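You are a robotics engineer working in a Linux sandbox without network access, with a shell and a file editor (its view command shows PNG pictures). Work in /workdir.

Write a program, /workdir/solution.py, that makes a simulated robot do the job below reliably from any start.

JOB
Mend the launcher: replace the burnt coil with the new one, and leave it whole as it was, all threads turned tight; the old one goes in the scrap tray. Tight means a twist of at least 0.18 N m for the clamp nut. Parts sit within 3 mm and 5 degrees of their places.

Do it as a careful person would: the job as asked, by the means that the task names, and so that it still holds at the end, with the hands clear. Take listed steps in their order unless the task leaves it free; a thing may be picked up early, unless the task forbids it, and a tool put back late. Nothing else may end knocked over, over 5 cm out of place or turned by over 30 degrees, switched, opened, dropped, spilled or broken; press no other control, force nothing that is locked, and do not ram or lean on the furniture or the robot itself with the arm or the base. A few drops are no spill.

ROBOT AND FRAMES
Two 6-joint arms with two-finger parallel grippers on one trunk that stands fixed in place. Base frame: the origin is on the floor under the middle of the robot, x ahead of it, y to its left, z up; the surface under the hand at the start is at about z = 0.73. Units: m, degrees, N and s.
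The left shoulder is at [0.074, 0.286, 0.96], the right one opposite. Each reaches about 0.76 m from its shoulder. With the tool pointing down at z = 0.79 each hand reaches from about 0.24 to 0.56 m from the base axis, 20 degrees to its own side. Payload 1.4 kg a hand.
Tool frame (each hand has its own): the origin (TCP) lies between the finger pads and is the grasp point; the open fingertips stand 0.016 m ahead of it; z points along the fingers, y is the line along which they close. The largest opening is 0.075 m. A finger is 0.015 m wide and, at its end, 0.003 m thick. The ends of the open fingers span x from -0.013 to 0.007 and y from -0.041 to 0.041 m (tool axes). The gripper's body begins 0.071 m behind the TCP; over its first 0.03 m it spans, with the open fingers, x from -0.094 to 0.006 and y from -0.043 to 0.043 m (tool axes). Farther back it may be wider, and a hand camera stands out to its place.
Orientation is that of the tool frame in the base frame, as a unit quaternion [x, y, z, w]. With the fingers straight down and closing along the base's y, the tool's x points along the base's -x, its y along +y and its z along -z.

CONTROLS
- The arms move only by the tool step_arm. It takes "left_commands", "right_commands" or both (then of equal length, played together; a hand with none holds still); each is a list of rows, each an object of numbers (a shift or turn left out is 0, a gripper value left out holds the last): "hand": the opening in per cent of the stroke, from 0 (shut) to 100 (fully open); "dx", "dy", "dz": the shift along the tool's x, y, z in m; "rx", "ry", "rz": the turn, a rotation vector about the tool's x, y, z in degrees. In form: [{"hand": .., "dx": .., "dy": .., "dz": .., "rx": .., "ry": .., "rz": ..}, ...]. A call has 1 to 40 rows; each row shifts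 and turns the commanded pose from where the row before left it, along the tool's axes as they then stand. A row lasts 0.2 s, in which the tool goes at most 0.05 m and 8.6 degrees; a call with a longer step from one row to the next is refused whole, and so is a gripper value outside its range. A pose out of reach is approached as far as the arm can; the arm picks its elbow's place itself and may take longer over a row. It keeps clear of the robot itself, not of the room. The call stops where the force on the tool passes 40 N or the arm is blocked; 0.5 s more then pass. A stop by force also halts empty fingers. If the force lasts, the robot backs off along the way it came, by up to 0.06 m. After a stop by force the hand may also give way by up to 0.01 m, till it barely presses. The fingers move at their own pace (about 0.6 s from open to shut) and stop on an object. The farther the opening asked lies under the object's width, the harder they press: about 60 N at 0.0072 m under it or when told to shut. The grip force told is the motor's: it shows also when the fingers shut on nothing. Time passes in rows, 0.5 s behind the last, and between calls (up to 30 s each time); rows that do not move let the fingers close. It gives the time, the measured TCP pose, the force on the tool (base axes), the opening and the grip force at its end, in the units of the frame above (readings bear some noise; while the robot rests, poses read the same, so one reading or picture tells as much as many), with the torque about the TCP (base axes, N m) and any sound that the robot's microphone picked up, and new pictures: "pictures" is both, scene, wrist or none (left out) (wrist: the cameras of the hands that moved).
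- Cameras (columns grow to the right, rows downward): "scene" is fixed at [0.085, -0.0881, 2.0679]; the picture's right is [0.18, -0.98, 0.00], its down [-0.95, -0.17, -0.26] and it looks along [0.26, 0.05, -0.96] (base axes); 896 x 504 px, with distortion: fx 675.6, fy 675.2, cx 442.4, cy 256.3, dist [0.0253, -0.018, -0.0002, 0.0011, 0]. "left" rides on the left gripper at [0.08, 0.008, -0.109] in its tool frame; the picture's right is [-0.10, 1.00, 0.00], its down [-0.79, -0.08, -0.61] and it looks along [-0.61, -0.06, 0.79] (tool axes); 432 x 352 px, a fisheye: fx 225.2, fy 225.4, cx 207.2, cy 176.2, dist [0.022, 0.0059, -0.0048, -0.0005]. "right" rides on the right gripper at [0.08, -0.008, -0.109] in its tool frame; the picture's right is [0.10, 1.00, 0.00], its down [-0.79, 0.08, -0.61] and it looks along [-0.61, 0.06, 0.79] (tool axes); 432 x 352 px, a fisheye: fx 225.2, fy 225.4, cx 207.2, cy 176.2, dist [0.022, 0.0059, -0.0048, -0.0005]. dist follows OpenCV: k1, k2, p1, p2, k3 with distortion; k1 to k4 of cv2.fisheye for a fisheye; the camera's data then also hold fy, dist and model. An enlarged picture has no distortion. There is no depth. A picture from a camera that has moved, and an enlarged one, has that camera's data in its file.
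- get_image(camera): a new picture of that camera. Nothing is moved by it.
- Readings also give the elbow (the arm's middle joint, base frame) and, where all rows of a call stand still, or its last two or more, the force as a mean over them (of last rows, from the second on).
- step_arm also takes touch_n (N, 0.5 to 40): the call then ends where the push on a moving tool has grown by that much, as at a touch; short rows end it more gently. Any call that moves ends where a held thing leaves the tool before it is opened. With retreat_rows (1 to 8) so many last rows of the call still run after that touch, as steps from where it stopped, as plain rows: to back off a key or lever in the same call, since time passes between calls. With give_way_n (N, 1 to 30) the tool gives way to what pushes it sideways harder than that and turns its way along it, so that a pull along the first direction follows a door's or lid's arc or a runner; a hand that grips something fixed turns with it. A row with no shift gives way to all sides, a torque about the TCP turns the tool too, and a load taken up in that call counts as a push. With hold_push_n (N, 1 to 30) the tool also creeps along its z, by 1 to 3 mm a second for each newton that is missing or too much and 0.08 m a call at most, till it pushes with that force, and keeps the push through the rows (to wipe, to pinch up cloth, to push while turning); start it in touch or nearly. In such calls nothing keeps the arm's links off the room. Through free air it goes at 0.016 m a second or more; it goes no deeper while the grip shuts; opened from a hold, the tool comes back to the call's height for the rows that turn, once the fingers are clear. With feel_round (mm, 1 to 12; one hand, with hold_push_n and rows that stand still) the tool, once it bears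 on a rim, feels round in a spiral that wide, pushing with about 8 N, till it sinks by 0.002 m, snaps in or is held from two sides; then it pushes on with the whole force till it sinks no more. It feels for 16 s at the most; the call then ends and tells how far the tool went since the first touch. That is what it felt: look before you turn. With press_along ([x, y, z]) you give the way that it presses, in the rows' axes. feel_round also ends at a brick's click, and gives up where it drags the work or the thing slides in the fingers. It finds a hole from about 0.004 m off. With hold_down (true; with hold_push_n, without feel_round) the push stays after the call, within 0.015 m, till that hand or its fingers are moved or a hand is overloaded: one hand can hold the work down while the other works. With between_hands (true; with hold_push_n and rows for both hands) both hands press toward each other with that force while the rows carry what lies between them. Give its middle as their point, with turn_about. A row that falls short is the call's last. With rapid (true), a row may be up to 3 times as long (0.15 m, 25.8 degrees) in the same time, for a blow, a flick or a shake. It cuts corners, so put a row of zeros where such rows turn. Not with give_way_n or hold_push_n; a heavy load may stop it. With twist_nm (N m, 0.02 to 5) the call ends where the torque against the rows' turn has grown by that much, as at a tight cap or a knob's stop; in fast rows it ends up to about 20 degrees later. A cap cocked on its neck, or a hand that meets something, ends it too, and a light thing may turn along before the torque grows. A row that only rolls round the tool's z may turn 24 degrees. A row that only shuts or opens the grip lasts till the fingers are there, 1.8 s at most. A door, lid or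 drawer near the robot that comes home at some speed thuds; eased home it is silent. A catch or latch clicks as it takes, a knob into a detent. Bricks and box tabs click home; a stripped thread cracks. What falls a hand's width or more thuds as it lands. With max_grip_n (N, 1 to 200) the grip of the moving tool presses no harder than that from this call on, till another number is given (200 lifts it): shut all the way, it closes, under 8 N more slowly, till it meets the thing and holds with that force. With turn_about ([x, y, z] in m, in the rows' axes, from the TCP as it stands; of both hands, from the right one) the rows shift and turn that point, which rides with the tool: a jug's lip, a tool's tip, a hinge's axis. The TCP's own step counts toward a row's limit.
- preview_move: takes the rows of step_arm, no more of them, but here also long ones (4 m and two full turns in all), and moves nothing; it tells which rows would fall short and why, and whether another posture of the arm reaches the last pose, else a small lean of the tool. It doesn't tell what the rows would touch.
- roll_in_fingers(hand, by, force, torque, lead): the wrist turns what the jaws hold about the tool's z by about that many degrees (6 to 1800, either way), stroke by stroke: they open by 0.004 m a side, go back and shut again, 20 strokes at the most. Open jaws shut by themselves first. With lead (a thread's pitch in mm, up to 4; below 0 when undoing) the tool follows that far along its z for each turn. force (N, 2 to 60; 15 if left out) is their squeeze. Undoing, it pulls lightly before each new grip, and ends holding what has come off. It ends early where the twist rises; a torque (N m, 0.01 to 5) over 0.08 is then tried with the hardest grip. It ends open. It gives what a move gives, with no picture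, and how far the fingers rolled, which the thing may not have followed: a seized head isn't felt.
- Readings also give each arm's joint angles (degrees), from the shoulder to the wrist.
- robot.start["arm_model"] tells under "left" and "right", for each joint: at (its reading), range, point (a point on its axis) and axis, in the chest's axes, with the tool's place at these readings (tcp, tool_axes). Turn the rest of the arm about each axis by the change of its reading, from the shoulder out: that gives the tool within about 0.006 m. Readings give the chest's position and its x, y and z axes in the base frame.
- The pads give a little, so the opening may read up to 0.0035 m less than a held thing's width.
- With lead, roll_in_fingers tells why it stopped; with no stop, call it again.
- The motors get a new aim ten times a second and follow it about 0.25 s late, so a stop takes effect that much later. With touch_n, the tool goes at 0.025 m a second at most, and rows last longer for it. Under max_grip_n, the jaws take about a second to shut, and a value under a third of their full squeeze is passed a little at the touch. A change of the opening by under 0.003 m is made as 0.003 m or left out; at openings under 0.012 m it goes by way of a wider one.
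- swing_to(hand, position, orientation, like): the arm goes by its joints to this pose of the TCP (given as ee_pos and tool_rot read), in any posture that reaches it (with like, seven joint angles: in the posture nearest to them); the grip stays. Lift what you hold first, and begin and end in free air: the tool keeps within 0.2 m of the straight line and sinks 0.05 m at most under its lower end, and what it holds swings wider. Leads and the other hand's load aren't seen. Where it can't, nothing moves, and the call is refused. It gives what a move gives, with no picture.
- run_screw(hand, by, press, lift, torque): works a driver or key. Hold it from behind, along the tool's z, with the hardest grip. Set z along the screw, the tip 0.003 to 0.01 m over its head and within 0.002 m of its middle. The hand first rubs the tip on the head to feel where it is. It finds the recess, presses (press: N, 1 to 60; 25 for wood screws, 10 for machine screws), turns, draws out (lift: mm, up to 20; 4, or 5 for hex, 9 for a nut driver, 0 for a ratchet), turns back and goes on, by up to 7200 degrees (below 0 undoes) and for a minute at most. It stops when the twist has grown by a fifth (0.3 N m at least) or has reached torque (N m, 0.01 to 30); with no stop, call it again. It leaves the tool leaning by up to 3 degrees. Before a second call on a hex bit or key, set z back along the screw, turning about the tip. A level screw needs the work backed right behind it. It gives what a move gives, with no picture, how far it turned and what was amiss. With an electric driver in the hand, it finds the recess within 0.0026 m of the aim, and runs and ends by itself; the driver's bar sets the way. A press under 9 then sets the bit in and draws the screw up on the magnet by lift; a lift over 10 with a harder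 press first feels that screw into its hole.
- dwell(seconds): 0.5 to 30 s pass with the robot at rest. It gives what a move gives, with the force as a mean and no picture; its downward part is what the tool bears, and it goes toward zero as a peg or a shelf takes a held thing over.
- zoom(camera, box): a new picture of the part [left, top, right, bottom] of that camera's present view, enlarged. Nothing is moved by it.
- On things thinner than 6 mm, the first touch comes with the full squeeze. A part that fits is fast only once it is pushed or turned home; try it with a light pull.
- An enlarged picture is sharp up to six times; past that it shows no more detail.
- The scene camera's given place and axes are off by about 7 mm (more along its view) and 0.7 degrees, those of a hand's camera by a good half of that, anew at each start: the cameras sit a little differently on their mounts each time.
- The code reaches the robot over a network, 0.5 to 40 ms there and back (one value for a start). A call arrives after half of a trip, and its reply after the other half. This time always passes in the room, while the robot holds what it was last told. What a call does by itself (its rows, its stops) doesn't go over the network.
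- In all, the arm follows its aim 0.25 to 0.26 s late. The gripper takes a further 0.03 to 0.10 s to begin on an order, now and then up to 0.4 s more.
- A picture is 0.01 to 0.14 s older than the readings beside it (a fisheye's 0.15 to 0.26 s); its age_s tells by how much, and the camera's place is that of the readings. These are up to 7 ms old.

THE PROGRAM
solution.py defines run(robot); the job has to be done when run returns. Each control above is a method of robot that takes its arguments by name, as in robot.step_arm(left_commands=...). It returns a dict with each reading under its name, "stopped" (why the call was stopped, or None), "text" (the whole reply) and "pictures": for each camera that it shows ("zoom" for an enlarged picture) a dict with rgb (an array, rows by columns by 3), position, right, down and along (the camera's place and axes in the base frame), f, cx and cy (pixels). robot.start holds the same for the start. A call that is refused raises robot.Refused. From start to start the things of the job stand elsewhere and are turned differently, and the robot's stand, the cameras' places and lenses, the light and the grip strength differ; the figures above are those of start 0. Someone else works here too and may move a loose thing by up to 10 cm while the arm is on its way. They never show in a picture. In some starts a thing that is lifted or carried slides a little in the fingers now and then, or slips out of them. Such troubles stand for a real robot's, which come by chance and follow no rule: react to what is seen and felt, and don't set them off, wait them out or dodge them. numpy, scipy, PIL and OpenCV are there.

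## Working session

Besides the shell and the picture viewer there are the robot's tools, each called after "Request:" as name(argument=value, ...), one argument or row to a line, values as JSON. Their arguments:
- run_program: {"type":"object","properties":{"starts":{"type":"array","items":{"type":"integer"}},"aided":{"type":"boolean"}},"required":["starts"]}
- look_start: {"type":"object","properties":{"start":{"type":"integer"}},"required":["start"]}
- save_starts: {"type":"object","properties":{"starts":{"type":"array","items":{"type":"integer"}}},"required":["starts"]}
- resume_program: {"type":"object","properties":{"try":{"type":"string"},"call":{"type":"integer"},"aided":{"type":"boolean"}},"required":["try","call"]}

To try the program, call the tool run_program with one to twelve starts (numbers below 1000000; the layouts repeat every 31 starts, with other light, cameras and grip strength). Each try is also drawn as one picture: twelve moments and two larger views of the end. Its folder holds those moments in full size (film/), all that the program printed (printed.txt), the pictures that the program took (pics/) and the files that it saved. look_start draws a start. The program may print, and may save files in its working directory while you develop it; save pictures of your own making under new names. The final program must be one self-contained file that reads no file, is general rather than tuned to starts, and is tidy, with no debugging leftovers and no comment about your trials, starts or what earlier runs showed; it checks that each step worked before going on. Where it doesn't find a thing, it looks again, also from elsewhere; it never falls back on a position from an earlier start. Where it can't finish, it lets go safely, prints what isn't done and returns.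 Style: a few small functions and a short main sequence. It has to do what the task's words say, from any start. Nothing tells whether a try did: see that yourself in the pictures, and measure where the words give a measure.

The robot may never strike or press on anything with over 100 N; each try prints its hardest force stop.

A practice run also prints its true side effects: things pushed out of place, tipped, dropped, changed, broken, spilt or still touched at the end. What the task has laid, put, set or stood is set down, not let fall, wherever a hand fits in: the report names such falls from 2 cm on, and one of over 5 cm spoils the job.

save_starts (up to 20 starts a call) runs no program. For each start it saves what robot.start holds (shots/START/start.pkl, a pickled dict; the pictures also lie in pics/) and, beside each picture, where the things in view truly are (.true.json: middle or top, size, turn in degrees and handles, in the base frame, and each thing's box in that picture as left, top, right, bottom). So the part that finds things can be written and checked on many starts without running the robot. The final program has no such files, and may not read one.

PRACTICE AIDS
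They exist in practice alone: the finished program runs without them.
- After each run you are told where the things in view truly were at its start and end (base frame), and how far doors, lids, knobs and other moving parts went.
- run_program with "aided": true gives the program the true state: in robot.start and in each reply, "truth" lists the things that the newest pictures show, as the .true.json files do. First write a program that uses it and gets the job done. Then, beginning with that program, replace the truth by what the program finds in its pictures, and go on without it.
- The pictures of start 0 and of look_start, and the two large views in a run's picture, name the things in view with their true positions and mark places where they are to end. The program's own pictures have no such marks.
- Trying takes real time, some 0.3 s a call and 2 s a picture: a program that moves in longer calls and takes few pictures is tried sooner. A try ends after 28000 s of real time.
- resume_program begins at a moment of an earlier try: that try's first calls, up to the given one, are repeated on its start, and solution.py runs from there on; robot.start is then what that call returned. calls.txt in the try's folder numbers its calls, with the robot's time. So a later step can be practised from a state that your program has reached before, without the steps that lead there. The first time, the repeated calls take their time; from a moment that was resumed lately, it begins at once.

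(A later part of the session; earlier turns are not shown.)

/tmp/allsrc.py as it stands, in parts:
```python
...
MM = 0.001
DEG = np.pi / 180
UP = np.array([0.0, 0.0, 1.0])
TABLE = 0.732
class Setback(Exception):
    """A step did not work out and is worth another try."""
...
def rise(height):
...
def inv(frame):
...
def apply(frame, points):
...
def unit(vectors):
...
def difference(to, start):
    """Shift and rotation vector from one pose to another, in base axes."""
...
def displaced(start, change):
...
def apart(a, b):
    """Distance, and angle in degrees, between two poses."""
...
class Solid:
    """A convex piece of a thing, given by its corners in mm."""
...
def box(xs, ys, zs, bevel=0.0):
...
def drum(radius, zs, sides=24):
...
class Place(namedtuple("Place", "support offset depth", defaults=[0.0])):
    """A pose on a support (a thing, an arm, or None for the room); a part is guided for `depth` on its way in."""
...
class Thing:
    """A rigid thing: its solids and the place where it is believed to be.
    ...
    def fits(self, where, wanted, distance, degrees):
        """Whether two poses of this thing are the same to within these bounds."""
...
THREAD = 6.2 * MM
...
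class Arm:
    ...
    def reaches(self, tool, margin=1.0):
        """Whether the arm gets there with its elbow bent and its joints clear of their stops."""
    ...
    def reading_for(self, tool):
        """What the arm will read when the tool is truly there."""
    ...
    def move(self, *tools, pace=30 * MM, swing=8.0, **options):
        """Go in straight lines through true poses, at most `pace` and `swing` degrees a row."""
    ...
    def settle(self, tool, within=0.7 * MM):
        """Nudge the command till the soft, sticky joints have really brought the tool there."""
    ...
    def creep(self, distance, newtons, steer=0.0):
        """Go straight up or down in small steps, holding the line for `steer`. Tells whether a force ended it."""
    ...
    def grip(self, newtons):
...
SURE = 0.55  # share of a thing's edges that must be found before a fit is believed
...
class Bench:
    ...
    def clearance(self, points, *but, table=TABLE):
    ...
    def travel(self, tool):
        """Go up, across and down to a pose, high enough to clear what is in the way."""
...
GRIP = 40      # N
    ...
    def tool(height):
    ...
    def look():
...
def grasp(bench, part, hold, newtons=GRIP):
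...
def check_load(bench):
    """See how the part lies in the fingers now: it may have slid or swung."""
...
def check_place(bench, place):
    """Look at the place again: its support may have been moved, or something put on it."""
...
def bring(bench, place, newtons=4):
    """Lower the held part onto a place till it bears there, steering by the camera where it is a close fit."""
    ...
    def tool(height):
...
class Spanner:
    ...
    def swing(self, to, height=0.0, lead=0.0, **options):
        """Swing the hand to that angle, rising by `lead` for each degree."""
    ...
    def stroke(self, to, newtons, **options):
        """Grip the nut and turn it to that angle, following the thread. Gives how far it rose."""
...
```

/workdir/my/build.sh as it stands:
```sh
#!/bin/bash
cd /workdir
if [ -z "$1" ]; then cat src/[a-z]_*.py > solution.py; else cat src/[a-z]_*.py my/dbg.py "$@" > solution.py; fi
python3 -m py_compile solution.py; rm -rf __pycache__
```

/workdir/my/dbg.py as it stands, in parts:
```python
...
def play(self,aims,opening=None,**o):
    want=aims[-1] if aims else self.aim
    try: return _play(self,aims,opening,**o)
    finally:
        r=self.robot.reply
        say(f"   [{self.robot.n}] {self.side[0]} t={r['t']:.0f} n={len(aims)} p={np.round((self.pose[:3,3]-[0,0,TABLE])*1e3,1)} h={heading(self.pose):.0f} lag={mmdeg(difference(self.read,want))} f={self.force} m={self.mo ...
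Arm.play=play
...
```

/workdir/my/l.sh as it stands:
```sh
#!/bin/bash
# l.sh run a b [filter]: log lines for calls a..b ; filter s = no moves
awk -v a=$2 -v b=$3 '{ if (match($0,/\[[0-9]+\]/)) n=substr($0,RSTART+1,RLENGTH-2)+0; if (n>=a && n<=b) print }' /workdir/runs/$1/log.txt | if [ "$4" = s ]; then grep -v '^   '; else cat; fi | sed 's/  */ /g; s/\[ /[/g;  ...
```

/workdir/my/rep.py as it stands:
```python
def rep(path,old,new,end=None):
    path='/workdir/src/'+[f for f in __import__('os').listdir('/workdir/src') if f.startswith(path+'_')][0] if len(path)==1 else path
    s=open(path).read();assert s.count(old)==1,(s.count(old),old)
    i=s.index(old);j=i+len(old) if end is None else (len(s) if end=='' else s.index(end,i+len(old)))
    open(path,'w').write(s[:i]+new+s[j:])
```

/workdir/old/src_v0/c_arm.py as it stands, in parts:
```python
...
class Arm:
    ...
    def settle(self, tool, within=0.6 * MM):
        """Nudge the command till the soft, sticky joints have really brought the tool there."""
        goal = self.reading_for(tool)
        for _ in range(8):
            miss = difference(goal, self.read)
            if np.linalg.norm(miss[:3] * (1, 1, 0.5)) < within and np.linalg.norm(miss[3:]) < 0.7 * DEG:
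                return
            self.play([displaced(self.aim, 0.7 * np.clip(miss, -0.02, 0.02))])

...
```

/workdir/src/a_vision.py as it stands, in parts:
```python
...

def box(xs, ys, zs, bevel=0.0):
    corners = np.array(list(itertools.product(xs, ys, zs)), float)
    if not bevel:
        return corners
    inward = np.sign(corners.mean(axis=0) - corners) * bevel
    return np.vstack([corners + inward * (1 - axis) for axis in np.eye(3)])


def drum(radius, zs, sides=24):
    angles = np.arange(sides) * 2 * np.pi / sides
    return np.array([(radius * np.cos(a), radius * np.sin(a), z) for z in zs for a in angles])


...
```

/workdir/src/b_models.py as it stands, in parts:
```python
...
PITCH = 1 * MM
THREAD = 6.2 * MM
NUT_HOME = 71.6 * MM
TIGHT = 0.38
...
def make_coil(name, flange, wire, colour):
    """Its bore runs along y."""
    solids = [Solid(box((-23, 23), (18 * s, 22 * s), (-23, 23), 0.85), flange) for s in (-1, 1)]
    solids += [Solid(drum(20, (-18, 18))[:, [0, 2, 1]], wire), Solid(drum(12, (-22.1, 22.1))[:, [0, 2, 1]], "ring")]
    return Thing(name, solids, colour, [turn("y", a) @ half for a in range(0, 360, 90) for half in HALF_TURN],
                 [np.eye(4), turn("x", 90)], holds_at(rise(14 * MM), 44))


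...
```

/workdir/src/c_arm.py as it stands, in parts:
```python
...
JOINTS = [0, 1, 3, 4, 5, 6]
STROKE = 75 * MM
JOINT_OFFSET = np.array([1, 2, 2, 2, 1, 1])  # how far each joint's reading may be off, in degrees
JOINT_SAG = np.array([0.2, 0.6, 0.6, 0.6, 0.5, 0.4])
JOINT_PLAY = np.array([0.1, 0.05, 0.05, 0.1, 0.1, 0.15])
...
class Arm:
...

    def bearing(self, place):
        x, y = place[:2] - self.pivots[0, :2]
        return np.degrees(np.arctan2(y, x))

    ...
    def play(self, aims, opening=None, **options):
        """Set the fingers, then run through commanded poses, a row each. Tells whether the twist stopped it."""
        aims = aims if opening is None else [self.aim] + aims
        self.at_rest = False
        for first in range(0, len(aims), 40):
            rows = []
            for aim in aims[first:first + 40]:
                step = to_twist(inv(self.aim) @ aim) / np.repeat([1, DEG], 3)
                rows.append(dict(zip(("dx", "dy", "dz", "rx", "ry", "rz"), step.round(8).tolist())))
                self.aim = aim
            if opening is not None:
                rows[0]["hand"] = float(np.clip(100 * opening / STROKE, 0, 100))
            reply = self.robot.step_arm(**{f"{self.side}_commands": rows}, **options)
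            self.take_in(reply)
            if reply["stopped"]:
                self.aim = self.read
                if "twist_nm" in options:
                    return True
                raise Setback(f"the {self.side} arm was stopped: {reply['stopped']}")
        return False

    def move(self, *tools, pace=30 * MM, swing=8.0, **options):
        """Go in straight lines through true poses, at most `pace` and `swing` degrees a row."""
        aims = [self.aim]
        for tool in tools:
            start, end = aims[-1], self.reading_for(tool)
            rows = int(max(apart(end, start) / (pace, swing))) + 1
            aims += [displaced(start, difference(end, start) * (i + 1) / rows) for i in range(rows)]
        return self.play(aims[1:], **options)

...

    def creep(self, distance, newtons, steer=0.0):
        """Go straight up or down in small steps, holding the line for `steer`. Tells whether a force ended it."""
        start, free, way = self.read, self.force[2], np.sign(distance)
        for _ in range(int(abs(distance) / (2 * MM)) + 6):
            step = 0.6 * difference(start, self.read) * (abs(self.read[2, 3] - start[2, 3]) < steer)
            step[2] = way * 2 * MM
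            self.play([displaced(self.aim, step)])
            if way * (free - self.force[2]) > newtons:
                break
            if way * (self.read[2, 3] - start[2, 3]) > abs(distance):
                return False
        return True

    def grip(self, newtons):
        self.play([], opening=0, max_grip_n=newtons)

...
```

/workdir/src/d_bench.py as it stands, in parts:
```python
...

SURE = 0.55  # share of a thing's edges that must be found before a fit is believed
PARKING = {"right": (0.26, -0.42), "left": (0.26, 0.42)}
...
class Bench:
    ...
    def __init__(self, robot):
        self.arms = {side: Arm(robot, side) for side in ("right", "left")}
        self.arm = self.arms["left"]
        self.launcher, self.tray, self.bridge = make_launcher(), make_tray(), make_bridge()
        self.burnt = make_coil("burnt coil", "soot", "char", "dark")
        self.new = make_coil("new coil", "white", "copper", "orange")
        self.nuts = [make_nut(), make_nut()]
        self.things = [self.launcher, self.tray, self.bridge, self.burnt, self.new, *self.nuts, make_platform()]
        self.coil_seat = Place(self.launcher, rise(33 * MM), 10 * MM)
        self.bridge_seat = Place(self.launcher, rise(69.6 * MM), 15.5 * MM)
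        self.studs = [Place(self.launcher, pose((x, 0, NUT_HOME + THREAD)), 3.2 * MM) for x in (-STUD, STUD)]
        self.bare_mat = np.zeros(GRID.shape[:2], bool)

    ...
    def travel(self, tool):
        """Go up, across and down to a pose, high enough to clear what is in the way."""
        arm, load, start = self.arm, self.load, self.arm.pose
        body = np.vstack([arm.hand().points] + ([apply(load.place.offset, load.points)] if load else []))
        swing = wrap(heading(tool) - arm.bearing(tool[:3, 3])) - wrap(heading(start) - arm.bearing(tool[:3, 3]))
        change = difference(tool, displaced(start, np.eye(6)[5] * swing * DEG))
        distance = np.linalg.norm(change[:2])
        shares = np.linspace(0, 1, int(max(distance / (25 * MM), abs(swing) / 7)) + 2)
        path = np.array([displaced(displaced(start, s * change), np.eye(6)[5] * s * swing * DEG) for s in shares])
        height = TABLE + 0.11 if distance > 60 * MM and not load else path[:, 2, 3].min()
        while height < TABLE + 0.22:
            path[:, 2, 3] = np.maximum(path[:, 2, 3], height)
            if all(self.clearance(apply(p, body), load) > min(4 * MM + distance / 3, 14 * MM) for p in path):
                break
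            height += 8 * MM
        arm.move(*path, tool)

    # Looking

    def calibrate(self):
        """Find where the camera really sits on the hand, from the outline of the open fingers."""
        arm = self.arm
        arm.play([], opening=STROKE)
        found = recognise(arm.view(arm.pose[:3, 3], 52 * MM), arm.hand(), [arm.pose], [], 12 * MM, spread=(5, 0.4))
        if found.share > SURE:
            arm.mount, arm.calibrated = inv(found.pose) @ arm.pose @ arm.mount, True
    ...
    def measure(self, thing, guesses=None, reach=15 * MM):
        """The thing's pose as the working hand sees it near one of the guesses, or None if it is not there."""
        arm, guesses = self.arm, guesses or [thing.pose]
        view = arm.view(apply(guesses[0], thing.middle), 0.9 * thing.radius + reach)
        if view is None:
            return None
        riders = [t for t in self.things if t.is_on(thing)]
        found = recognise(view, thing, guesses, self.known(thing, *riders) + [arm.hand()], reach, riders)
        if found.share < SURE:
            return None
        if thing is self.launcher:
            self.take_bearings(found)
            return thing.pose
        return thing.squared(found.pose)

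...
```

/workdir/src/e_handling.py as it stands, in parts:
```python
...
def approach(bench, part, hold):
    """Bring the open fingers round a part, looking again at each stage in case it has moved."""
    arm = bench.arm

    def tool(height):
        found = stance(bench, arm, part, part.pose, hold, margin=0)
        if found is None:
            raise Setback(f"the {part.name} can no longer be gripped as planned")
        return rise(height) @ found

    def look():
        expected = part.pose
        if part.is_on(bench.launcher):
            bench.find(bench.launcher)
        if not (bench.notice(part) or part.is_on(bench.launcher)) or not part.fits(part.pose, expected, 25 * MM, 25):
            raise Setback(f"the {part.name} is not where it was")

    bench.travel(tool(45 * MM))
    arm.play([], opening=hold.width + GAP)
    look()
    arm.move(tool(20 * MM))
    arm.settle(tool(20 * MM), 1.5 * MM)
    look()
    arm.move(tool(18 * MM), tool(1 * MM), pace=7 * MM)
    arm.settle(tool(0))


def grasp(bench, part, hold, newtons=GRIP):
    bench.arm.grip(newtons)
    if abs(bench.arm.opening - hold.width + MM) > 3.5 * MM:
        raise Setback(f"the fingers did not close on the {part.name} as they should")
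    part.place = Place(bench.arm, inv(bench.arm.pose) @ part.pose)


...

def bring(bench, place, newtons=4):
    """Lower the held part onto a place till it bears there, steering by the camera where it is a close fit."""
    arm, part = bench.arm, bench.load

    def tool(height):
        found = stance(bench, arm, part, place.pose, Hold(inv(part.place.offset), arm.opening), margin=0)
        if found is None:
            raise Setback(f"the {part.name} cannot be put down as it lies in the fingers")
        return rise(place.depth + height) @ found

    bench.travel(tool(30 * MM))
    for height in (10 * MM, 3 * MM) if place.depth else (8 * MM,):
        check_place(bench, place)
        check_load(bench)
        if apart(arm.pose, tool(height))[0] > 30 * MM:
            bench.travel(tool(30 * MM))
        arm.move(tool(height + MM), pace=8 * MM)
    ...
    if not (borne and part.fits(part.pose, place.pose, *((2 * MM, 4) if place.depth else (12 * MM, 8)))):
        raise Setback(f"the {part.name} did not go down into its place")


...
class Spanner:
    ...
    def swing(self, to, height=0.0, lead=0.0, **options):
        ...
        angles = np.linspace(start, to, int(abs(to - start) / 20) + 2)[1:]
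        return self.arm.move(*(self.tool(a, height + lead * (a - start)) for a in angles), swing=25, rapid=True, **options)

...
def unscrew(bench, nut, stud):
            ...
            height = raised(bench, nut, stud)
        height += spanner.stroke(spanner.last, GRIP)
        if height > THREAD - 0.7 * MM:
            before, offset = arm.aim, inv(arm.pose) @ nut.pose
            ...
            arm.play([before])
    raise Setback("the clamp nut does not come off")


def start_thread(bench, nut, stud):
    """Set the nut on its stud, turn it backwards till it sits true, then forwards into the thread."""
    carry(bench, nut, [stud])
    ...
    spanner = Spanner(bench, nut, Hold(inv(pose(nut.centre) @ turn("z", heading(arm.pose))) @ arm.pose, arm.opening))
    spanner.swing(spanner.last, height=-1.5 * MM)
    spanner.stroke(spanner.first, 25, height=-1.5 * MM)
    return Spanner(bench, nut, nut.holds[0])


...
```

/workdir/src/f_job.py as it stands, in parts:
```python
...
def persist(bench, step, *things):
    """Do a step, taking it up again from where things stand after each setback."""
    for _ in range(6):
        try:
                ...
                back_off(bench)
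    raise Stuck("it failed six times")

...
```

View /workdir/my/a.jpg

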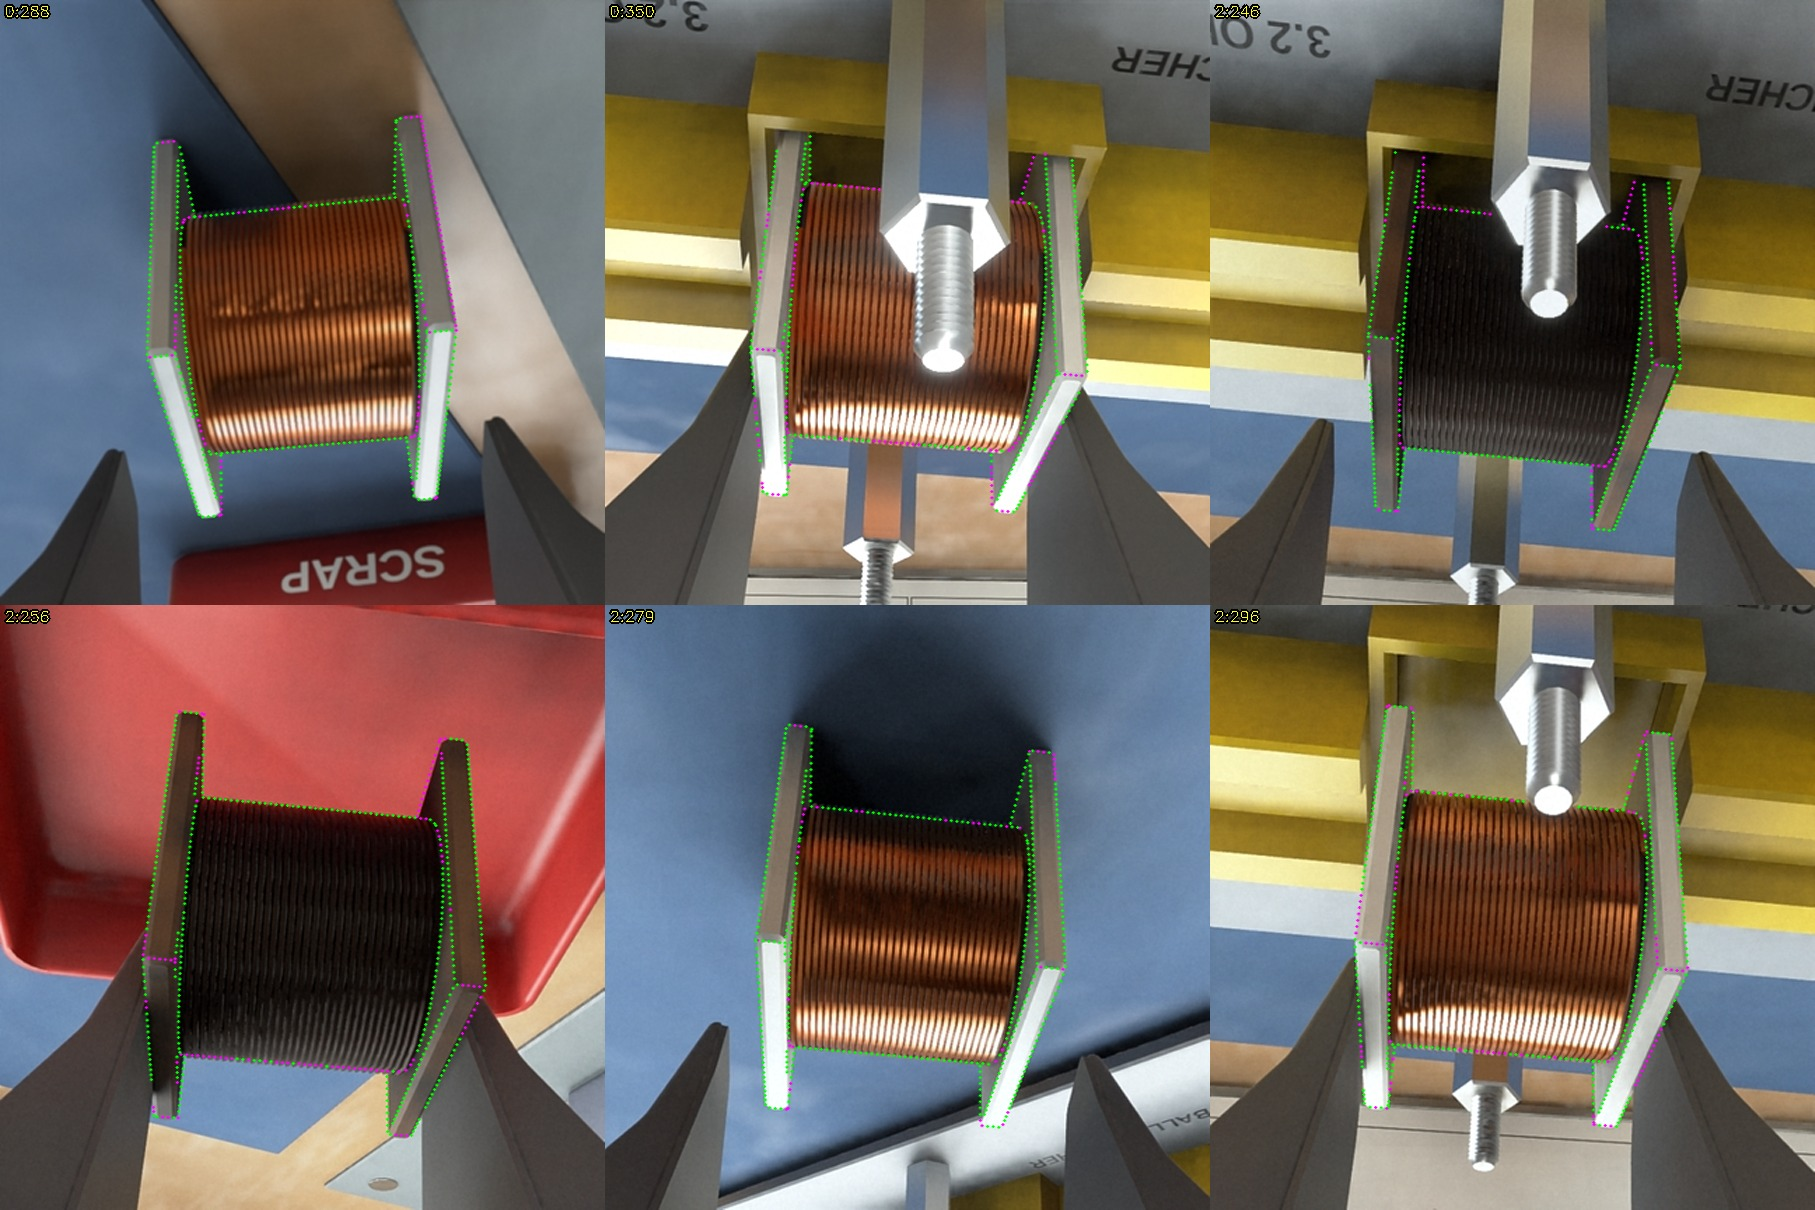

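```bash
cd /workdir && W=140 my/l.sh 012_start2 64 79; echo; W=140 my/l.sh 012_start2 150 186 | grep -v see
```

```text
 [64] r t=101 n=9 p=[417.2 -163.6 88.2] h=102 lag=[-0.2 -0.5 -0.3 -0.3 -0.1 0.1] f=[-5.5 1.1 -2.1] m=[-0.14 -0.39 -0.05] w=26.0 g=36.8 
 [65] r t=102 n=1 p=[417.4 -163.6 88.7] h=102 lag=[-0. -0.5 -1.8 -0.3 -0.1 0.1] f=[-5.3 0.9 -6.4] m=[-0.1 -0.15 -0.02] w=26.0 g=36.9 
 [66] r t=102 n=1 p=[417.4 -163.6 88.3] h=102 lag=[-0. -0.5 -0.2 -0.3 -0.1 0.1] f=[-5. 0.7 -1.8] m=[-0.13 -0.44 -0.05] w=26.0 g=36.7 
 [67] r t=105 n=10 p=[416.4 -156.1 89.4] h=-78 lag=[0.6 -0.5 1. 0.1 -0. 0.5] f=[1.3 -0.7 -0.8] m=[0. -0.04 0.03] w=39.9 g=0.0 
 [68] r t=109 n=9 p=[417.1 -163.6 89.3] h=101 lag=[-0.3 -0.5 0.3 -0.5 -0.2 -0.3] f=[-4.1 -0.7 0.2] m=[-0.02 -0.05 -0.04] w=26.0 g=36.2 
 [69] r t=109 n=1 p=[417.2 -163.8 89.8] h=101 lag=[-0.2 -0.7 -1.2 -0.4 -0.1 -0.3] f=[-4.9 -0.2 -3.9] m=[-0.08 -0.14 -0.03] w=26.0 g=36.5 
 [70] r t=110 n=1 p=[417.2 -163.5 89.5] h=101 lag=[-0.2 -0.4 0.5 -0.4 -0.1 -0.3] f=[-2.5 -0.4 1.] m=[-0.03 -0.09 -0.01] w=26.0 g=36.5 
 [71] r t=113 n=9 p=[415.8 -155.8 89.5] h=-78 lag=[-0.1 -0.1 0.6 0. -0.2 0.4] f=[-2.8 -1.8 0.4] m=[0.02 0.02 0.03] w=39.9 g=0.1 
 [72] r t=116 n=9 p=[417.5 -163.7 90.3] h=101 lag=[0.1 -0.6 0.8 -0.3 0.1 -0.3] f=[-4. -0.4 0.5] m=[-0.05 -0.03 -0.05] w=26.0 g=36.0 
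 [73] r t=116 n=1 p=[417.5 -163.1 91.8] h=102 lag=[0.1 -0. 0.2 -0.3 0.1 0.] f=[-1.7 -0.3 -0.4] m=[-0.01 -0.02 -0.03] w=26.0 g=36.4 
 [74] r t=117 n=1 p=[417.1 -163.4 92.2] h=102 lag=[-0.3 -0.3 -1.3 -0.3 0.1 0.] f=[-0.7 0. -1.2] m=[0. 0.03 -0.02] w=26.0 g=36.2 
 [75] r t=118 n=1 p=[418. -163.6 94.5] h=102 lag=[0.6 -0.6 -1.1 -0.3 0.1 0.] f=[0.5 0.4 -1.8] m=[0.02 -0.03 -0.04] w=26.0 g=35.8 
 [76] r t=119 n=1 p=[417.9 -163.4 95.8] h=102 lag=[0.5 -0.4 -1.8 -0.3 0.1 0.] f=[-0.6 0. -1.4] m=[-0.01 -0.02 -0.02] w=26.0 g=36.7 
 [77] r t=120 n=1 p=[417.4 -163.6 98.1] h=102 lag=[0.1 -0.6 -1.4 -0.3 0.1 0.] f=[0.8 0.1 -2.4] m=[0.04 -0.04 -0.02] w=26.0 g=36.5 
 [78] r t=120 n=1 p=[417.9 -163.2 100.] h=102 lag=[0.6 -0.2 -1.5 -0.3 0.1 0.] f=[-1.5 -0.1 -1.3] m=[-0.03 -0.02 -0.02] w=26.0 g=36.4 
bring[78] [333. -258. 9.] h=-0 tilt=0.0
 [79] r t=124 n=17 p=[328.1 -259.1 52.4] h=11 lag=[-0.4 -0.7 1.6 0.3 -0.1 0.] f=[-0.5 0.4 2.2] m=[0. 0.04 -0.01] w=26.0 g=31.4 

 [150] r t=232 n=10 p=[510.3 -163.8 87.3] h=103 lag=[0.8 -1. -1.2 -0.9 0. 0.2] f=[-6.8 -0.4 0.5] m=[-0.03 -0.52 -0.06] w=26.0 g=35.4 
 [151] r t=233 n=1 p=[510.5 -164.1 88.] h=103 lag=[1. -1.3 -2.5 -0.9 0. 0.1] f=[-6.1 -0.6 0.3] m=[-0.04 -0.58 0.] w=26.0 g=35.1 
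 [152] r t=234 n=1 p=[510.5 -164.1 88.3] h=103 lag=[1. -1.3 -4.2 -0.9 0. 0.1] f=[-6.9 -0.1 -1.5] m=[0.03 -0.57 -0.03] w=26.0 g=35.0 
 [153] r t=234 n=1 p=[510.3 -163.9 88.6] h=103 lag=[0.8 -1.1 -5.9 -0.9 0. 0.1] f=[-8.4 -1.6 -4.6] m=[0.05 -0.59 -0.03] w=26.0 g=35.6 
 [154] r t=235 n=1 p=[510.2 -163.9 87.7] h=103 lag=[0.7 -1.1 -0.8 -0.9 0. 0.1] f=[-1.9 0.8 1.6] m=[-0.06 -0.44 -0.03] w=26.0 g=34.8 
 [155] r t=238 n=10 p=[510.4 -154.7 87.8] h=-82 lag=[2.2 0.6 -0.6 -0.1 -0.2 0.1] f=[-3.6 -2.4 0.] m=[-0.02 -0.02 0.] w=40.1 g=0.0 
 [156] r t=239 n=1 p=[509.4 -155.6 87.7] h=-83 lag=[2.9 0.1 -1.2 -0.2 -0.1 0.1] f=[-3.6 -1. -0.6] m=[0. -0.03 0.03] w=40.1 g=0.0 
 [157] r t=242 n=10 p=[509.8 -163.8 88.1] h=103 lag=[0.3 -1. -0.8 -0.7 -0.2 0.3] f=[-6.1 0.1 1.4] m=[-0.15 -0.39 -0.05] w=26.0 g=36.2 
 [158] r t=243 n=1 p=[509.9 -163.8 88.6] h=103 lag=[0.4 -1. -2.4 -0.5 -0.1 0.2] f=[-7.3 -0.6 0.1] m=[-0.11 -0.47 -0.03] w=26.0 g=36.1 
 [159] r t=244 n=1 p=[510.1 -163.6 88.7] h=103 lag=[0.6 -0.8 -4.3 -0.6 -0.1 0.3] f=[-9. 0.5 -2.4] m=[-0.08 -0.53 -0.01] w=26.0 g=37.1 
 [160] r t=244 n=1 p=[510. -163.6 89.2] h=103 lag=[0.5 -0.8 -5.8 -0.6 -0.1 0.3] f=[-9.3 0.6 -5.] m=[-0.04 -0.51 0.] w=26.0 g=35.8 
 [161] r t=245 n=1 p=[510. -163.9 88.1] h=103 lag=[0.5 -1.1 -0.9 -0.6 -0.1 0.3] f=[-2.3 1.6 1.4] m=[-0.12 -0.28 0.02] w=26.0 g=36.6 
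 [162] r t=248 n=10 p=[509.8 -155.2 87.1] h=-82 lag=[1.7 0. -1.7 0.2 -0.3 0.3] f=[-3.4 -1.9 0.4] m=[0.02 -0.02 0.05] w=39.9 g=0.1 
 [163] r t=249 n=1 p=[509.3 -154.8 88.1] h=-83 lag=[2.4 0.5 -2.1 0.2 -0.1 0.2] f=[-2.7 -2.2 0.6] m=[0.01 0. 0.04] w=39.9 g=0.0 
 [164] r t=252 n=10 p=[510. -163.3 89.3] h=102 lag=[0.5 -0.6 -0.3 -0.1 0.3 -0.2] f=[-4.6 -1.5 2.3] m=[-0.02 -0.05 -0.02] w=26.0 g=34.7 
 [165] r t=253 n=1 p=[510.2 -163.5 90.] h=102 lag=[0.7 -0.8 -1.6 -0.1 0.3 -0.2] f=[-1.3 -0.6 1.] m=[-0.04 0. -0.04] w=26.0 g=34.9 
 [166] r t=254 n=1 p=[510.6 -163. 91.6] h=102 lag=[1.1 -0.3 -2. -0.2 0.4 -0.2] f=[-3.9 -0.3 -0.2] m=[-0.02 0.04 -0.03] w=26.0 g=35.4 
 [167] r t=254 n=1 p=[510.5 -163. 92.] h=102 lag=[1. -0.3 -3.6 -0.2 0.4 -0.2] f=[-4.3 0.2 -0.7] m=[0. -0.01 -0.04] w=26.0 g=35.4 
 [168] r t=255 n=1 p=[511. -162.6 93.] h=102 lag=[1.5 0.1 -4.6 -0.2 0.3 -0.2] f=[-2. 0.1 -1.1] m=[0. 0. 0.04] w=26.0 g=34.9 
 [169] r t=256 n=1 p=[511.2 -162.7 94.9] h=102 lag=[1.7 -0. -4.7 -0.2 0.2 -0.] f=[3.8 0.4 -1.1] m=[-0.02 -0.01 -0.01] w=26.0 g=35.6 
 [170] r t=257 n=1 p=[510.6 -162.9 96.2] h=102 lag=[1.2 -0.2 -5.4 -0.2 0.2 -0.] f=[-2.1 -0.8 -1.3] m=[0.01 -0.01 -0.04] w=26.0 g=35.1 
 [171] r t=257 n=1 p=[511.3 -162.8 98.6] h=102 lag=[1.9 -0.1 -5. -0.2 0.2 -0.] f=[-0.6 -0.4 -1.9] m=[-0.03 0.01 -0.03] w=26.0 g=35.2 
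 [172] r t=258 n=1 p=[510.2 -162.9 89.2] h=102 lag=[0.7 -0.2 -0.4 -0.1 0.3 -0.2] f=[-4. -1.9 3.5] m=[-0.06 -0.47 -0.04] w=26.0 g=35.2 
 [173] r t=261 n=10 p=[510.2 -155.1 87.8] h=-82 lag=[2.1 0.2 -1.7 0.1 -0.2 0.4] f=[-3.8 -1.7 0.6] m=[0.04 0.02 0.03] w=39.9 g=0.0 
 [174] r t=262 n=1 p=[507.7 -155.9 86.1] h=-83 lag=[1.1 -0.4 -4.7 -0. 0.2 0.3] f=[4.1 1.6 -0.5] m=[0. -0.02 0.04] w=39.9 g=0.1 
 [175] r t=263 n=1 p=[507.8 -155.8 87.5] h=-83 lag=[0.9 -0.8 -5.9 -0. 0.4 0.3] f=[0.6 -1.2 -1.7] m=[-0.02 0. 0.03] w=39.9 g=0.0 
raised[175] clamp nut [508.7 -159. 77.8] h=0 tilt=0.0
 -> raised 6.96
 [179] r t=267 n=10 p=[509.6 -163.6 88.3] h=100 lag=[0.3 -1. -1.8 -0.2 1. -2.] f=[-4.5 0.2 0.2] m=[-0.09 -0.12 -0.42] w=26.5 g=33.1 
 [180] r t=268 n=1 p=[509.6 -163.7 88.8] h=100 lag=[0.3 -1.1 -3.3 -0.1 0.9 -2.] f=[-5.5 -0.2 0.1] m=[-0.18 -0.11 -0.33] w=26.2 g=32.3 
 [181] r t=269 n=1 p=[510.4 -163.7 89.8] h=101 lag=[1. -1.1 -4.2 -0.2 0.6 -1.2] f=[-3.8 -0.4 -0.7] m=[-0.03 0. -0.03] w=26.2 g=32.2 
 [182] r t=270 n=1 p=[511.4 -163.3 92.] h=102 lag=[2. -0.7 -4.1 -0.2 0.3 -0.3] f=[-3.3 -1.1 -0.4] m=[-0.02 0. -0.03] w=26.2 g=32.9 
 [183] r t=270 n=1 p=[512.2 -163.1 93.3] h=102 lag=[2.8 -0.5 -4.7 -0.1 0.1 -0.2] f=[-1.9 -0.8 -0.7] m=[0. -0.05 -0.05] w=26.2 g=32.4 
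 [184] r t=271 n=1 p=[511.5 -163.2 94.4] h=102 lag=[2.1 -0.6 -5.7 -0.2 0.3 -0.2] f=[0. 0.7 -1.1] m=[0.01 -0.03 -0.03] w=26.2 g=32.5 
 [185] r t=272 n=1 p=[512.7 -163.3 96.6] h=102 lag=[3.3 -0.7 -5.5 -0.2 0.3 -0.2] f=[-1.1 0.2 -1.7] m=[-0.01 -0.03 -0.02] w=26.2 g=32.7 
bring[185] [294. -297. 9.] h=-0 tilt=0.0
 [186] r t=278 n=26 p=[294. -294.1 46.4] h=-50 lag=[3. -0.8 -2.1 -0.1 0.2 -0.] f=[-0.1 -0.2 1.3] m=[-0.02 0.05 0.02] w=26.2 g=32.7 
```

```bash
cd /workdir/my && python3 - <<'E'
from rep import rep
rep('a','def box(xs, ys, zs, bevel=0.0):','''def box(xs, ys, zs):
    return np.array(list(itertools.product(xs, ys, zs)), float)


''','def drum(')
rep('b','    solids = [Solid(box((-23, 23), (18 * s','''    solids = [Solid(box((-22.6, 22.6), (17.9 * s, 21.95 * s), (-22.6, 22.6)), flange) for s in (-1, 1)]
    solids += [Solid(drum(radius, (-half, half))[:, [0, 2, 1]], paint)
               for radius, half, paint in ((20.05, 17.9, wire), (12.15, 22, "ring"))]
''','    return Thing(name, solids, colour')
rep('b','THREAD = 6.2 * MM\nNUT_HOME = 71.6 * MM','THREAD = 6 * MM\nNUT_HOME = 71.9 * MM')
rep('c','            if reply["stopped"]:\n','''            trouble = reply["stopped"] or ("out of reach" in reply["text"] and "out of reach")
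            if trouble:
                self.aim = self.read
                raise Setback(f"the {self.side} arm: {trouble.split(';')[0]}")

''','    def move(')
rep('c','a row each. Tells whether the twist stopped it."""','a row each."""')
rep('c','        return self.play(aims[1:], **options)','        self.play(aims[1:], **options)')
rep('c','    def creep(self','''    def descend(self, tool, stride, steer=True):
        """Go down to a true pose in even strides, which keeps the joints' lag steady, steering onto its plumb line.

        Tells whether the tool came to bear on something first.
        """
        goal, limit = self.reading_for(tool), max(self.force[2], 1) + TOUCH
        for count in range(int((self.read - goal)[2, 3] / stride) + 6):
            miss = difference(goal, self.read)
            if miss[2] > -0.7 * MM or self.force[2] > limit:
                break
            step = miss * steer * (0.5 if count else 0.8)
            step[2] = np.clip(miss[2], -stride, -MM)
            self.play([displaced(self.aim, step / max(1, *apart(goal, self.read) * (0.2, 1) / (8 * MM, 8)))])
        return self.force[2] > limit

    def tug(self, distance):
        """Pull up lightly. Tells whether what is gripped came along; if not, the pull is taken off again."""
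        aim, start = self.aim, self.read
        for count in range(1, 15):
            self.play([rise(1.5 * MM * count) @ aim])
            if (self.read - start)[2, 3] > distance:
                return True
            if self.force[2] < -1 - TOUCH:
                break
        self.play([aim])
        return False

''','    def grip(')
rep('c','STROKE = 75 * MM\n','STROKE = 75 * MM\nTOUCH = 3.5  # N beyond the joints\' friction that tell of a contact\n')
rep('c','    def bearing(self','''    def within_reach(self, tool):
        """The pose, with the fingers tipped away from the shoulder as far as it takes to get there."""
        axis = unit(np.cross(tool[:3, 3] - self.pivots[0], UP))
        tipped = (displaced(tool, np.r_[0, 0, 0, axis * degrees * DEG]) for degrees in range(0, 40, 3))
        return next((p for p in tipped if self.reaches(p, 0.2)), tool)

    def bearing(self''')
rep('d','        change = difference(tool, displaced(start, np.eye(6)[5] * swing * DEG))\n','''        spin = np.eye(6)[5] * swing * DEG
        change = difference(displaced(tool, -spin), start)
        distance = np.linalg.norm(change[:2])
        line = [displaced(displaced(start, s * change), s * spin)
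                for s in np.linspace(0, 1, int(max(distance / (25 * MM), abs(swing) / 7)) + 2)]
        lowest = TABLE + 0.11 if distance > 60 * MM and not load else min(start[2, 3], tool[2, 3])
        for height in lowest + np.arange(0, 0.16, 8 * MM):
            path = [rise(max(height - p[2, 3], 0)) @ p for p in line]
            if all(self.clearance(apply(p, body), load) > min(4 * MM + distance / 3, 14 * MM) for p in path):
                break
        arm.move(*map(arm.within_reach, path), tool)

''','    # Looking')
rep('d','rise(33 * MM), 10 * MM)','rise(33.5 * MM), 10 * MM)')
rep('d','rise(69.6 * MM), 15.5 * MM)','rise(69.9 * MM), 15.3 * MM)')
rep('d','        if found.share < SURE:\n            return None','        if found.share < (VERY_SURE if thing is self.launcher else SURE):\n            return None')
rep('d','SURE = 0.55  # share','SURE, VERY_SURE = 0.55, 0.7  # share')
rep('e','''    arm.move(tool(20 * MM))
    arm.settle(tool(20 * MM), 1.5 * MM)
''','''    arm.move(tool(20 * MM))
    look()
    if arm.descend(tool(0), 4 * MM):
        raise Setback(f"the fingers met something on their way to the {part.name}")


''','def grasp(')
rep('e','def bring(bench, place, newtons=4):','def bring(bench, place):')
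rep('e','    bench.travel(tool(30 * MM))\n    for height in','''    def look():
        check_place(bench, place)
        check_load(bench)

    bench.travel(tool(30 * MM))
    look()
    if place.depth:
        arm.move(tool(28 * MM), tool(14 * MM), pace=8 * MM)
        arm.descend(tool(9 * MM), 2 * MM)
        look()
        borne = arm.descend(tool(-MM), 1.5 * MM) or arm.descend(tool(-place.depth - 5 * MM), 1.5 * MM, steer=False)
        look()
    else:
        arm.move(tool(28 * MM), tool(16 * MM), pace=8 * MM)
        borne = arm.descend(tool(-20 * MM), 2 * MM)
    if not (borne and part.fits(part.pose, place.pose, *((2.6 * MM, 4) if place.depth else (20 * MM, 10)))):
''','        raise Setback(f"the {part.name} did not go down')
rep('e','        return self.arm.move(*(self.tool(a, height','        self.arm.move(*(self.tool(a, height')
rep('e','''        height += spanner.stroke(spanner.last, GRIP)
''','''        height += spanner.stroke(spanner.last, GRIP if height < MM else 25)
        offset = inv(arm.pose) @ nut.pose
        if height > THREAD - 0.3 * MM and arm.tug(6 * MM):
            nut.place = Place(arm, offset)
            return arm.move(rise(15 * MM) @ arm.pose, opening=0, max_grip_n=GRIP)
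''','    raise Setback("the clamp nut does not come off")')
rep('e','    spanner.swing(spanner.last, height=-1.5 * MM)\n','')
rep('e','Set the nut on its stud, turn it backwards till it sits true, then forwards into the thread.','Set the nut on its stud and turn it into the thread under a light push.')
rep('e','height=-1.5 * MM)','height=-3 * MM)')
rep('f','for _ in range(6):','for _ in range(8):')
rep('f','six times','eight times')
rep('/workdir/my/dbg.py',"if not l.startswith(('t:','left','right','chest','stopped'))","if not l.startswith(('t:','left_','right_','chest','stopped')) and 'joints allow' not in l")
E
./build.sh my/none.py
```

```text
(no output)
```

Request:
run_program(
  starts=[2,3,0,5],
  aided=true,
)

```text
start 2: the program ran to its end; ended at 466 s after 384 calls; force stops 1, the hardest at 40 N; side effects: none; picture: runs/015_start2/film.png
truly, at the start (base frame, m): new coil middle [0.318, -0.108, 0.755], turned 47.0 degrees; clamp bridge middle [0.46, -0.17, 0.802], turned -90.0 degrees; clamp nut middle [0.414, -0.17, 0.804], turned -90.0 degrees; clamp nut middle [0.506, -0.17, 0.804], turned -90.0 degrees; burnt coil middle [0.46, -0.17, 0.765], turned -90.0 degrees; scrap tray top [0.404, 0.078, 0.736], turned -70.0 degrees; scrap tray middle [0.404, 0.078, 0.746], turned -70.0 degrees; launcher base middle [0.46, -0.17, 0.768], turned -90.0 degrees; blue plug middle [0.242, 0.249, 0.738], turned 179.0 degrees; red plug middle [0.285, 0.264, 0.738], turned 179.0 degrees; yellow plug middle [0.201, 0.267, 0.738], turned 1.0 degrees; can capacitor middle [0.512, -0.503, 0.767], turned -120.0 degrees; can capacitor middle [0.598, -0.507, 0.767], turned -50.0 degrees; can capacitor middle [0.512, -0.579, 0.767], turned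 -65.0 degrees; black plug middle [0.33, 0.409, 0.738], turned 1.0 degrees; leaflet middle [0.704, -0.146, 0.863], turned -87.0 degrees
truly, at the end (base frame, m): new coil middle [0.46, -0.17, 0.765], turned 90.0 degrees; clamp bridge middle [0.254, -0.202, 0.745], turned 0.0 degrees; clamp nut middle [0.329, -0.265, 0.741], turned -8.0 degrees; clamp nut middle [0.29, -0.305, 0.741], turned -80.0 degrees; burnt coil middle [0.406, 0.08, 0.759], turned -71.0 degrees; scrap tray top [0.404, 0.078, 0.736], turned -70.0 degrees; black plug middle [0.33, 0.409, 0.738], turned 1.0 degrees; red plug middle [0.285, 0.264, 0.738], turned 179.0 degrees; yellow plug middle [0.201, 0.267, 0.738], turned 1.0 degrees; blue plug middle [0.242, 0.249, 0.738], turned 179.0 degrees; can capacitor middle [0.512, -0.503, 0.767], turned -120.0 degrees; black bus bar middle [0.44, -0.65, 0.745], turned 89.0 degrees; can capacitor middle [0.512, -0.579, 0.767], turned -65.0 degrees; launcher base middle [0.46, -0.17, 0.768], turned -90.0 degrees; can capacitor middle [0.598, -0.507, 0.767], turned -50.0 degrees; scrap tray middle [0.404, 0.078, 0.746], turned -70.0 degrees
Trying again: the right arm: stopped in row 1 (right hand): the force on the tool passed its limit at 40 N (the readings are from after the stop).
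Trying again: there is no way to take the clamp bridge where it belongs.
Trying again: there is no way to take the clamp bridge where it belongs.
Trying again: there is no way to take the clamp bridge where it belongs.
Trying again: there is no way to take the clamp bridge where it belongs.
Trying again: there is no way to take the clamp bridge where it belongs.
Trying again: there is no way to take the clamp bridge where it belongs.
Trying again: there is no way to take the clamp bridge where it belongs.
Trying again: there is no way to take the clamp bridge where it belongs.
Stopped: it failed eight times. Not done: put the clamp bridge back; screw on the far clamp nut; screw on the near clamp nut; tighten the near clamp nut; tighten the far clamp nut.

start 3: the program ran to its end; ended at 828 s after 671 calls; force stops 0; side effects: none; picture: runs/015_start3/film.png
truly, at the start (base frame, m): new coil middle [0.369, -0.238, 0.755], turned -44.0 degrees; clamp bridge middle [0.51, -0.17, 0.802], turned -90.0 degrees; clamp nut middle [0.464, -0.17, 0.804], turned -90.0 degrees; clamp nut middle [0.556, -0.17, 0.804], turned -90.0 degrees; burnt coil middle [0.51, -0.17, 0.765], turned -90.0 degrees; scrap tray top [0.526, 0.087, 0.736], turned -85.0 degrees; launcher base middle [0.51, -0.17, 0.768], turned -90.0 degrees; blue plug middle [0.292, 0.249, 0.738], turned 179.0 degrees; yellow plug middle [0.251, 0.267, 0.738], turned 1.0 degrees; red plug middle [0.335, 0.264, 0.738], turned 179.0 degrees; scrap tray middle [0.526, 0.087, 0.746], turned -85.0 degrees; can capacitor middle [0.562, -0.503, 0.767], turned -120.0 degrees
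truly, at the end (base frame, m): new coil middle [0.51, -0.17, 0.765], turned -90.0 degrees; clamp bridge middle [0.511, -0.17, 0.802], turned -91.0 degrees; clamp nut middle [0.464, -0.17, 0.804], turned -158.0 degrees; clamp nut middle [0.556, -0.17, 0.804], turned -179.0 degrees; burnt coil middle [0.53, 0.088, 0.759], turned -70.0 degrees; scrap tray top [0.526, 0.087, 0.736], turned -85.0 degrees; black plug middle [0.38, 0.409, 0.738], turned 1.0 degrees; yellow plug middle [0.251, 0.267, 0.738], turned 1.0 degrees; blue plug middle [0.292, 0.249, 0.738], turned 179.0 degrees; red plug middle [0.335, 0.264, 0.738], turned 179.0 degrees; can capacitor middle [0.562, -0.503, 0.767], turned -120.0 degrees; black bus bar middle [0.49, -0.65, 0.745], turned 89.0 degrees; can capacitor middle [0.562, -0.579, 0.767], turned -65.0 degrees; launcher base middle [0.51, -0.17, 0.768], turned -90.0 degrees
Trying again: the place for the clamp bridge has changed.
Trying again: the place for the clamp bridge has changed.
The launcher is mended.

start 0: the program ran to its end; ended at 383 s after 258 calls; force stops 0; side effects: bl bridge is still touched; picture: runs/015_start0/film.png
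truly, at the start (base frame, m): new coil middle [0.36, 0.171, 0.755], turned 72.0 degrees; clamp bridge middle [0.46, -0.17, 0.802], turned -90.0 degrees; clamp nut middle [0.414, -0.17, 0.804], turned -90.0 degrees; clamp nut middle [0.506, -0.17, 0.804], turned -90.0 degrees; burnt coil middle [0.46, -0.17, 0.765], turned -90.0 degrees; scrap tray top [0.486, 0.105, 0.736], turned -106.0 degrees; blue plug middle [0.242, 0.249, 0.738], turned 179.0 degrees; red plug middle [0.285, 0.264, 0.738], turned 179.0 degrees; yellow plug middle [0.201, 0.267, 0.738], turned 1.0 degrees; scrap tray middle [0.486, 0.105, 0.746], turned -106.0 degrees; black bus bar middle [0.44, -0.65, 0.745], turned 89.0 degrees; launcher base middle [0.46, -0.17, 0.768], turned -90.0 degrees; can capacitor middle [0.512, -0.503, 0.767], turned -120.0 degrees; can capacitor middle [0.512, -0.579, 0.767], turned -65.0 degrees; black plug middle [0.33, 0.409, 0.738], turned 1.0 degrees; can capacitor middle [0.598, -0.507, 0.767], turned -50.0 degrees
truly, at the end (base frame, m): new coil middle [0.36, 0.171, 0.755], turned 72.0 degrees; clamp bridge middle [0.253, -0.414, 0.968], turned -91.0 degrees; clamp nut middle [0.329, -0.268, 0.741], turned -178.0 degrees; clamp nut middle [0.348, -0.22, 0.741], turned -120.0 degrees; burnt coil middle [0.46, -0.17, 0.765], turned -90.0 degrees; scrap tray top [0.486, 0.105, 0.736], turned -106.0 degrees; black plug middle [0.33, 0.409, 0.738], turned 1.0 degrees; red plug middle [0.285, 0.264, 0.738], turned 179.0 degrees; yellow plug middle [0.201, 0.267, 0.738], turned 1.0 degrees; blue plug middle [0.242, 0.249, 0.738], turned 179.0 degrees; can capacitor middle [0.512, -0.503, 0.767], turned -120.0 degrees; black bus bar middle [0.44, -0.65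, 0.745], turned 89.0 degrees; can capacitor middle [0.512, -0.579, 0.767], turned -65.0 degrees; launcher base middle [0.46, -0.17, 0.768], turned -90.0 degrees; can capacitor middle [0.598, -0.507, 0.767], turned -50.0 degrees; can capacitor middle [0.597, -0.577, 0.767], turned -102.0 degrees
Trying again: the place for the clamp bridge has changed.
Trying again: the place for the clamp bridge has changed.
Trying again: the place for the clamp bridge has changed.
Trying again: the place for the clamp bridge has changed.
Trying again: the place for the clamp bridge has changed.
Trying again: the place for the clamp bridge has changed.
Trying again: the place for the clamp bridge has changed.
Trying again: the place for the clamp bridge has changed.
Stopped: it failed eight times. Not done: take off the clamp bridge; put the burnt coil in the scrap tray; seat the new coil; put the clamp bridge back; screw on the far clamp nut; screw on the near clamp nut; tighten the near clamp nut; tighten the far clamp nut.

start 5: the program ran to its end; ended at 333 s after 222 calls; force stops 0; side effects: bl nut1 is still touched; picture: runs/015_start5/film.png
truly, at the start (base frame, m): new coil middle [0.407, -0.228, 0.755], turned -103.0 degrees; clamp bridge middle [0.56, -0.22, 0.802], turned -90.0 degrees; clamp nut middle [0.514, -0.22, 0.804], turned -90.0 degrees; clamp nut middle [0.606, -0.22, 0.804], turned -90.0 degrees; burnt coil middle [0.56, -0.22, 0.765], turned -90.0 degrees; scrap tray top [0.513, 0.073, 0.736], turned -123.0 degrees; blue plug middle [0.342, 0.199, 0.738], turned 179.0 degrees; yellow plug middle [0.301, 0.217, 0.738], turned 1.0 degrees; red plug middle [0.385, 0.214, 0.738], turned 179.0 degrees; scrap tray middle [0.513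, 0.073, 0.746], turned -123.0 degrees; launcher base middle [0.56, -0.22, 0.768], turned -90.0 degrees; black plug middle [0.43, 0.359, 0.738], turned 1.0 degrees
truly, at the end (base frame, m): new coil middle [0.407, -0.228, 0.755], turned -103.0 degrees; clamp bridge middle [0.56, -0.22, 0.802], turned -90.0 degrees; clamp nut middle [0.428, -0.323, 0.741], turned -83.0 degrees; clamp nut middle [0.256, -0.423, 0.983], turned -145.0 degrees; burnt coil middle [0.56, -0.22, 0.765], turned -90.0 degrees; scrap tray top [0.513, 0.073, 0.736], turned -123.0 degrees; black plug middle [0.43, 0.359, 0.738], turned 1.0 degrees; yellow plug middle [0.301, 0.217, 0.738], turned 1.0 degrees; blue plug middle [0.342, 0.199, 0.738], turned 179.0 degrees; red plug middle [0.385, 0.214, 0.738], turned 179.0 degrees; launcher base middle [0.56, -0.22, 0.768], turned -90.0 degrees; can capacitor middle [0.612, -0.553, 0.767], turned -120.0 degrees
Trying again: the clamp nut cannot be put down as it lies in the fingers.
Trying again: there is nowhere to put the clamp nut.
Trying again: there is nowhere to put the clamp nut.
Trying again: there is nowhere to put the clamp nut.
Trying again: there is nowhere to put the clamp nut.
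Trying again: there is nowhere to put the clamp nut.
Trying again: there is nowhere to put the clamp nut.
Trying again: there is nowhere to put the clamp nut.
Stopped: it failed eight times. Not done: take off the far clamp nut; take off the clamp bridge; put the burnt coil in the scrap tray; seat the new coil; put the clamp bridge back; screw on the far clamp nut; screw on the near clamp nut; tighten the near clamp nut; tighten the far clamp nut.
```

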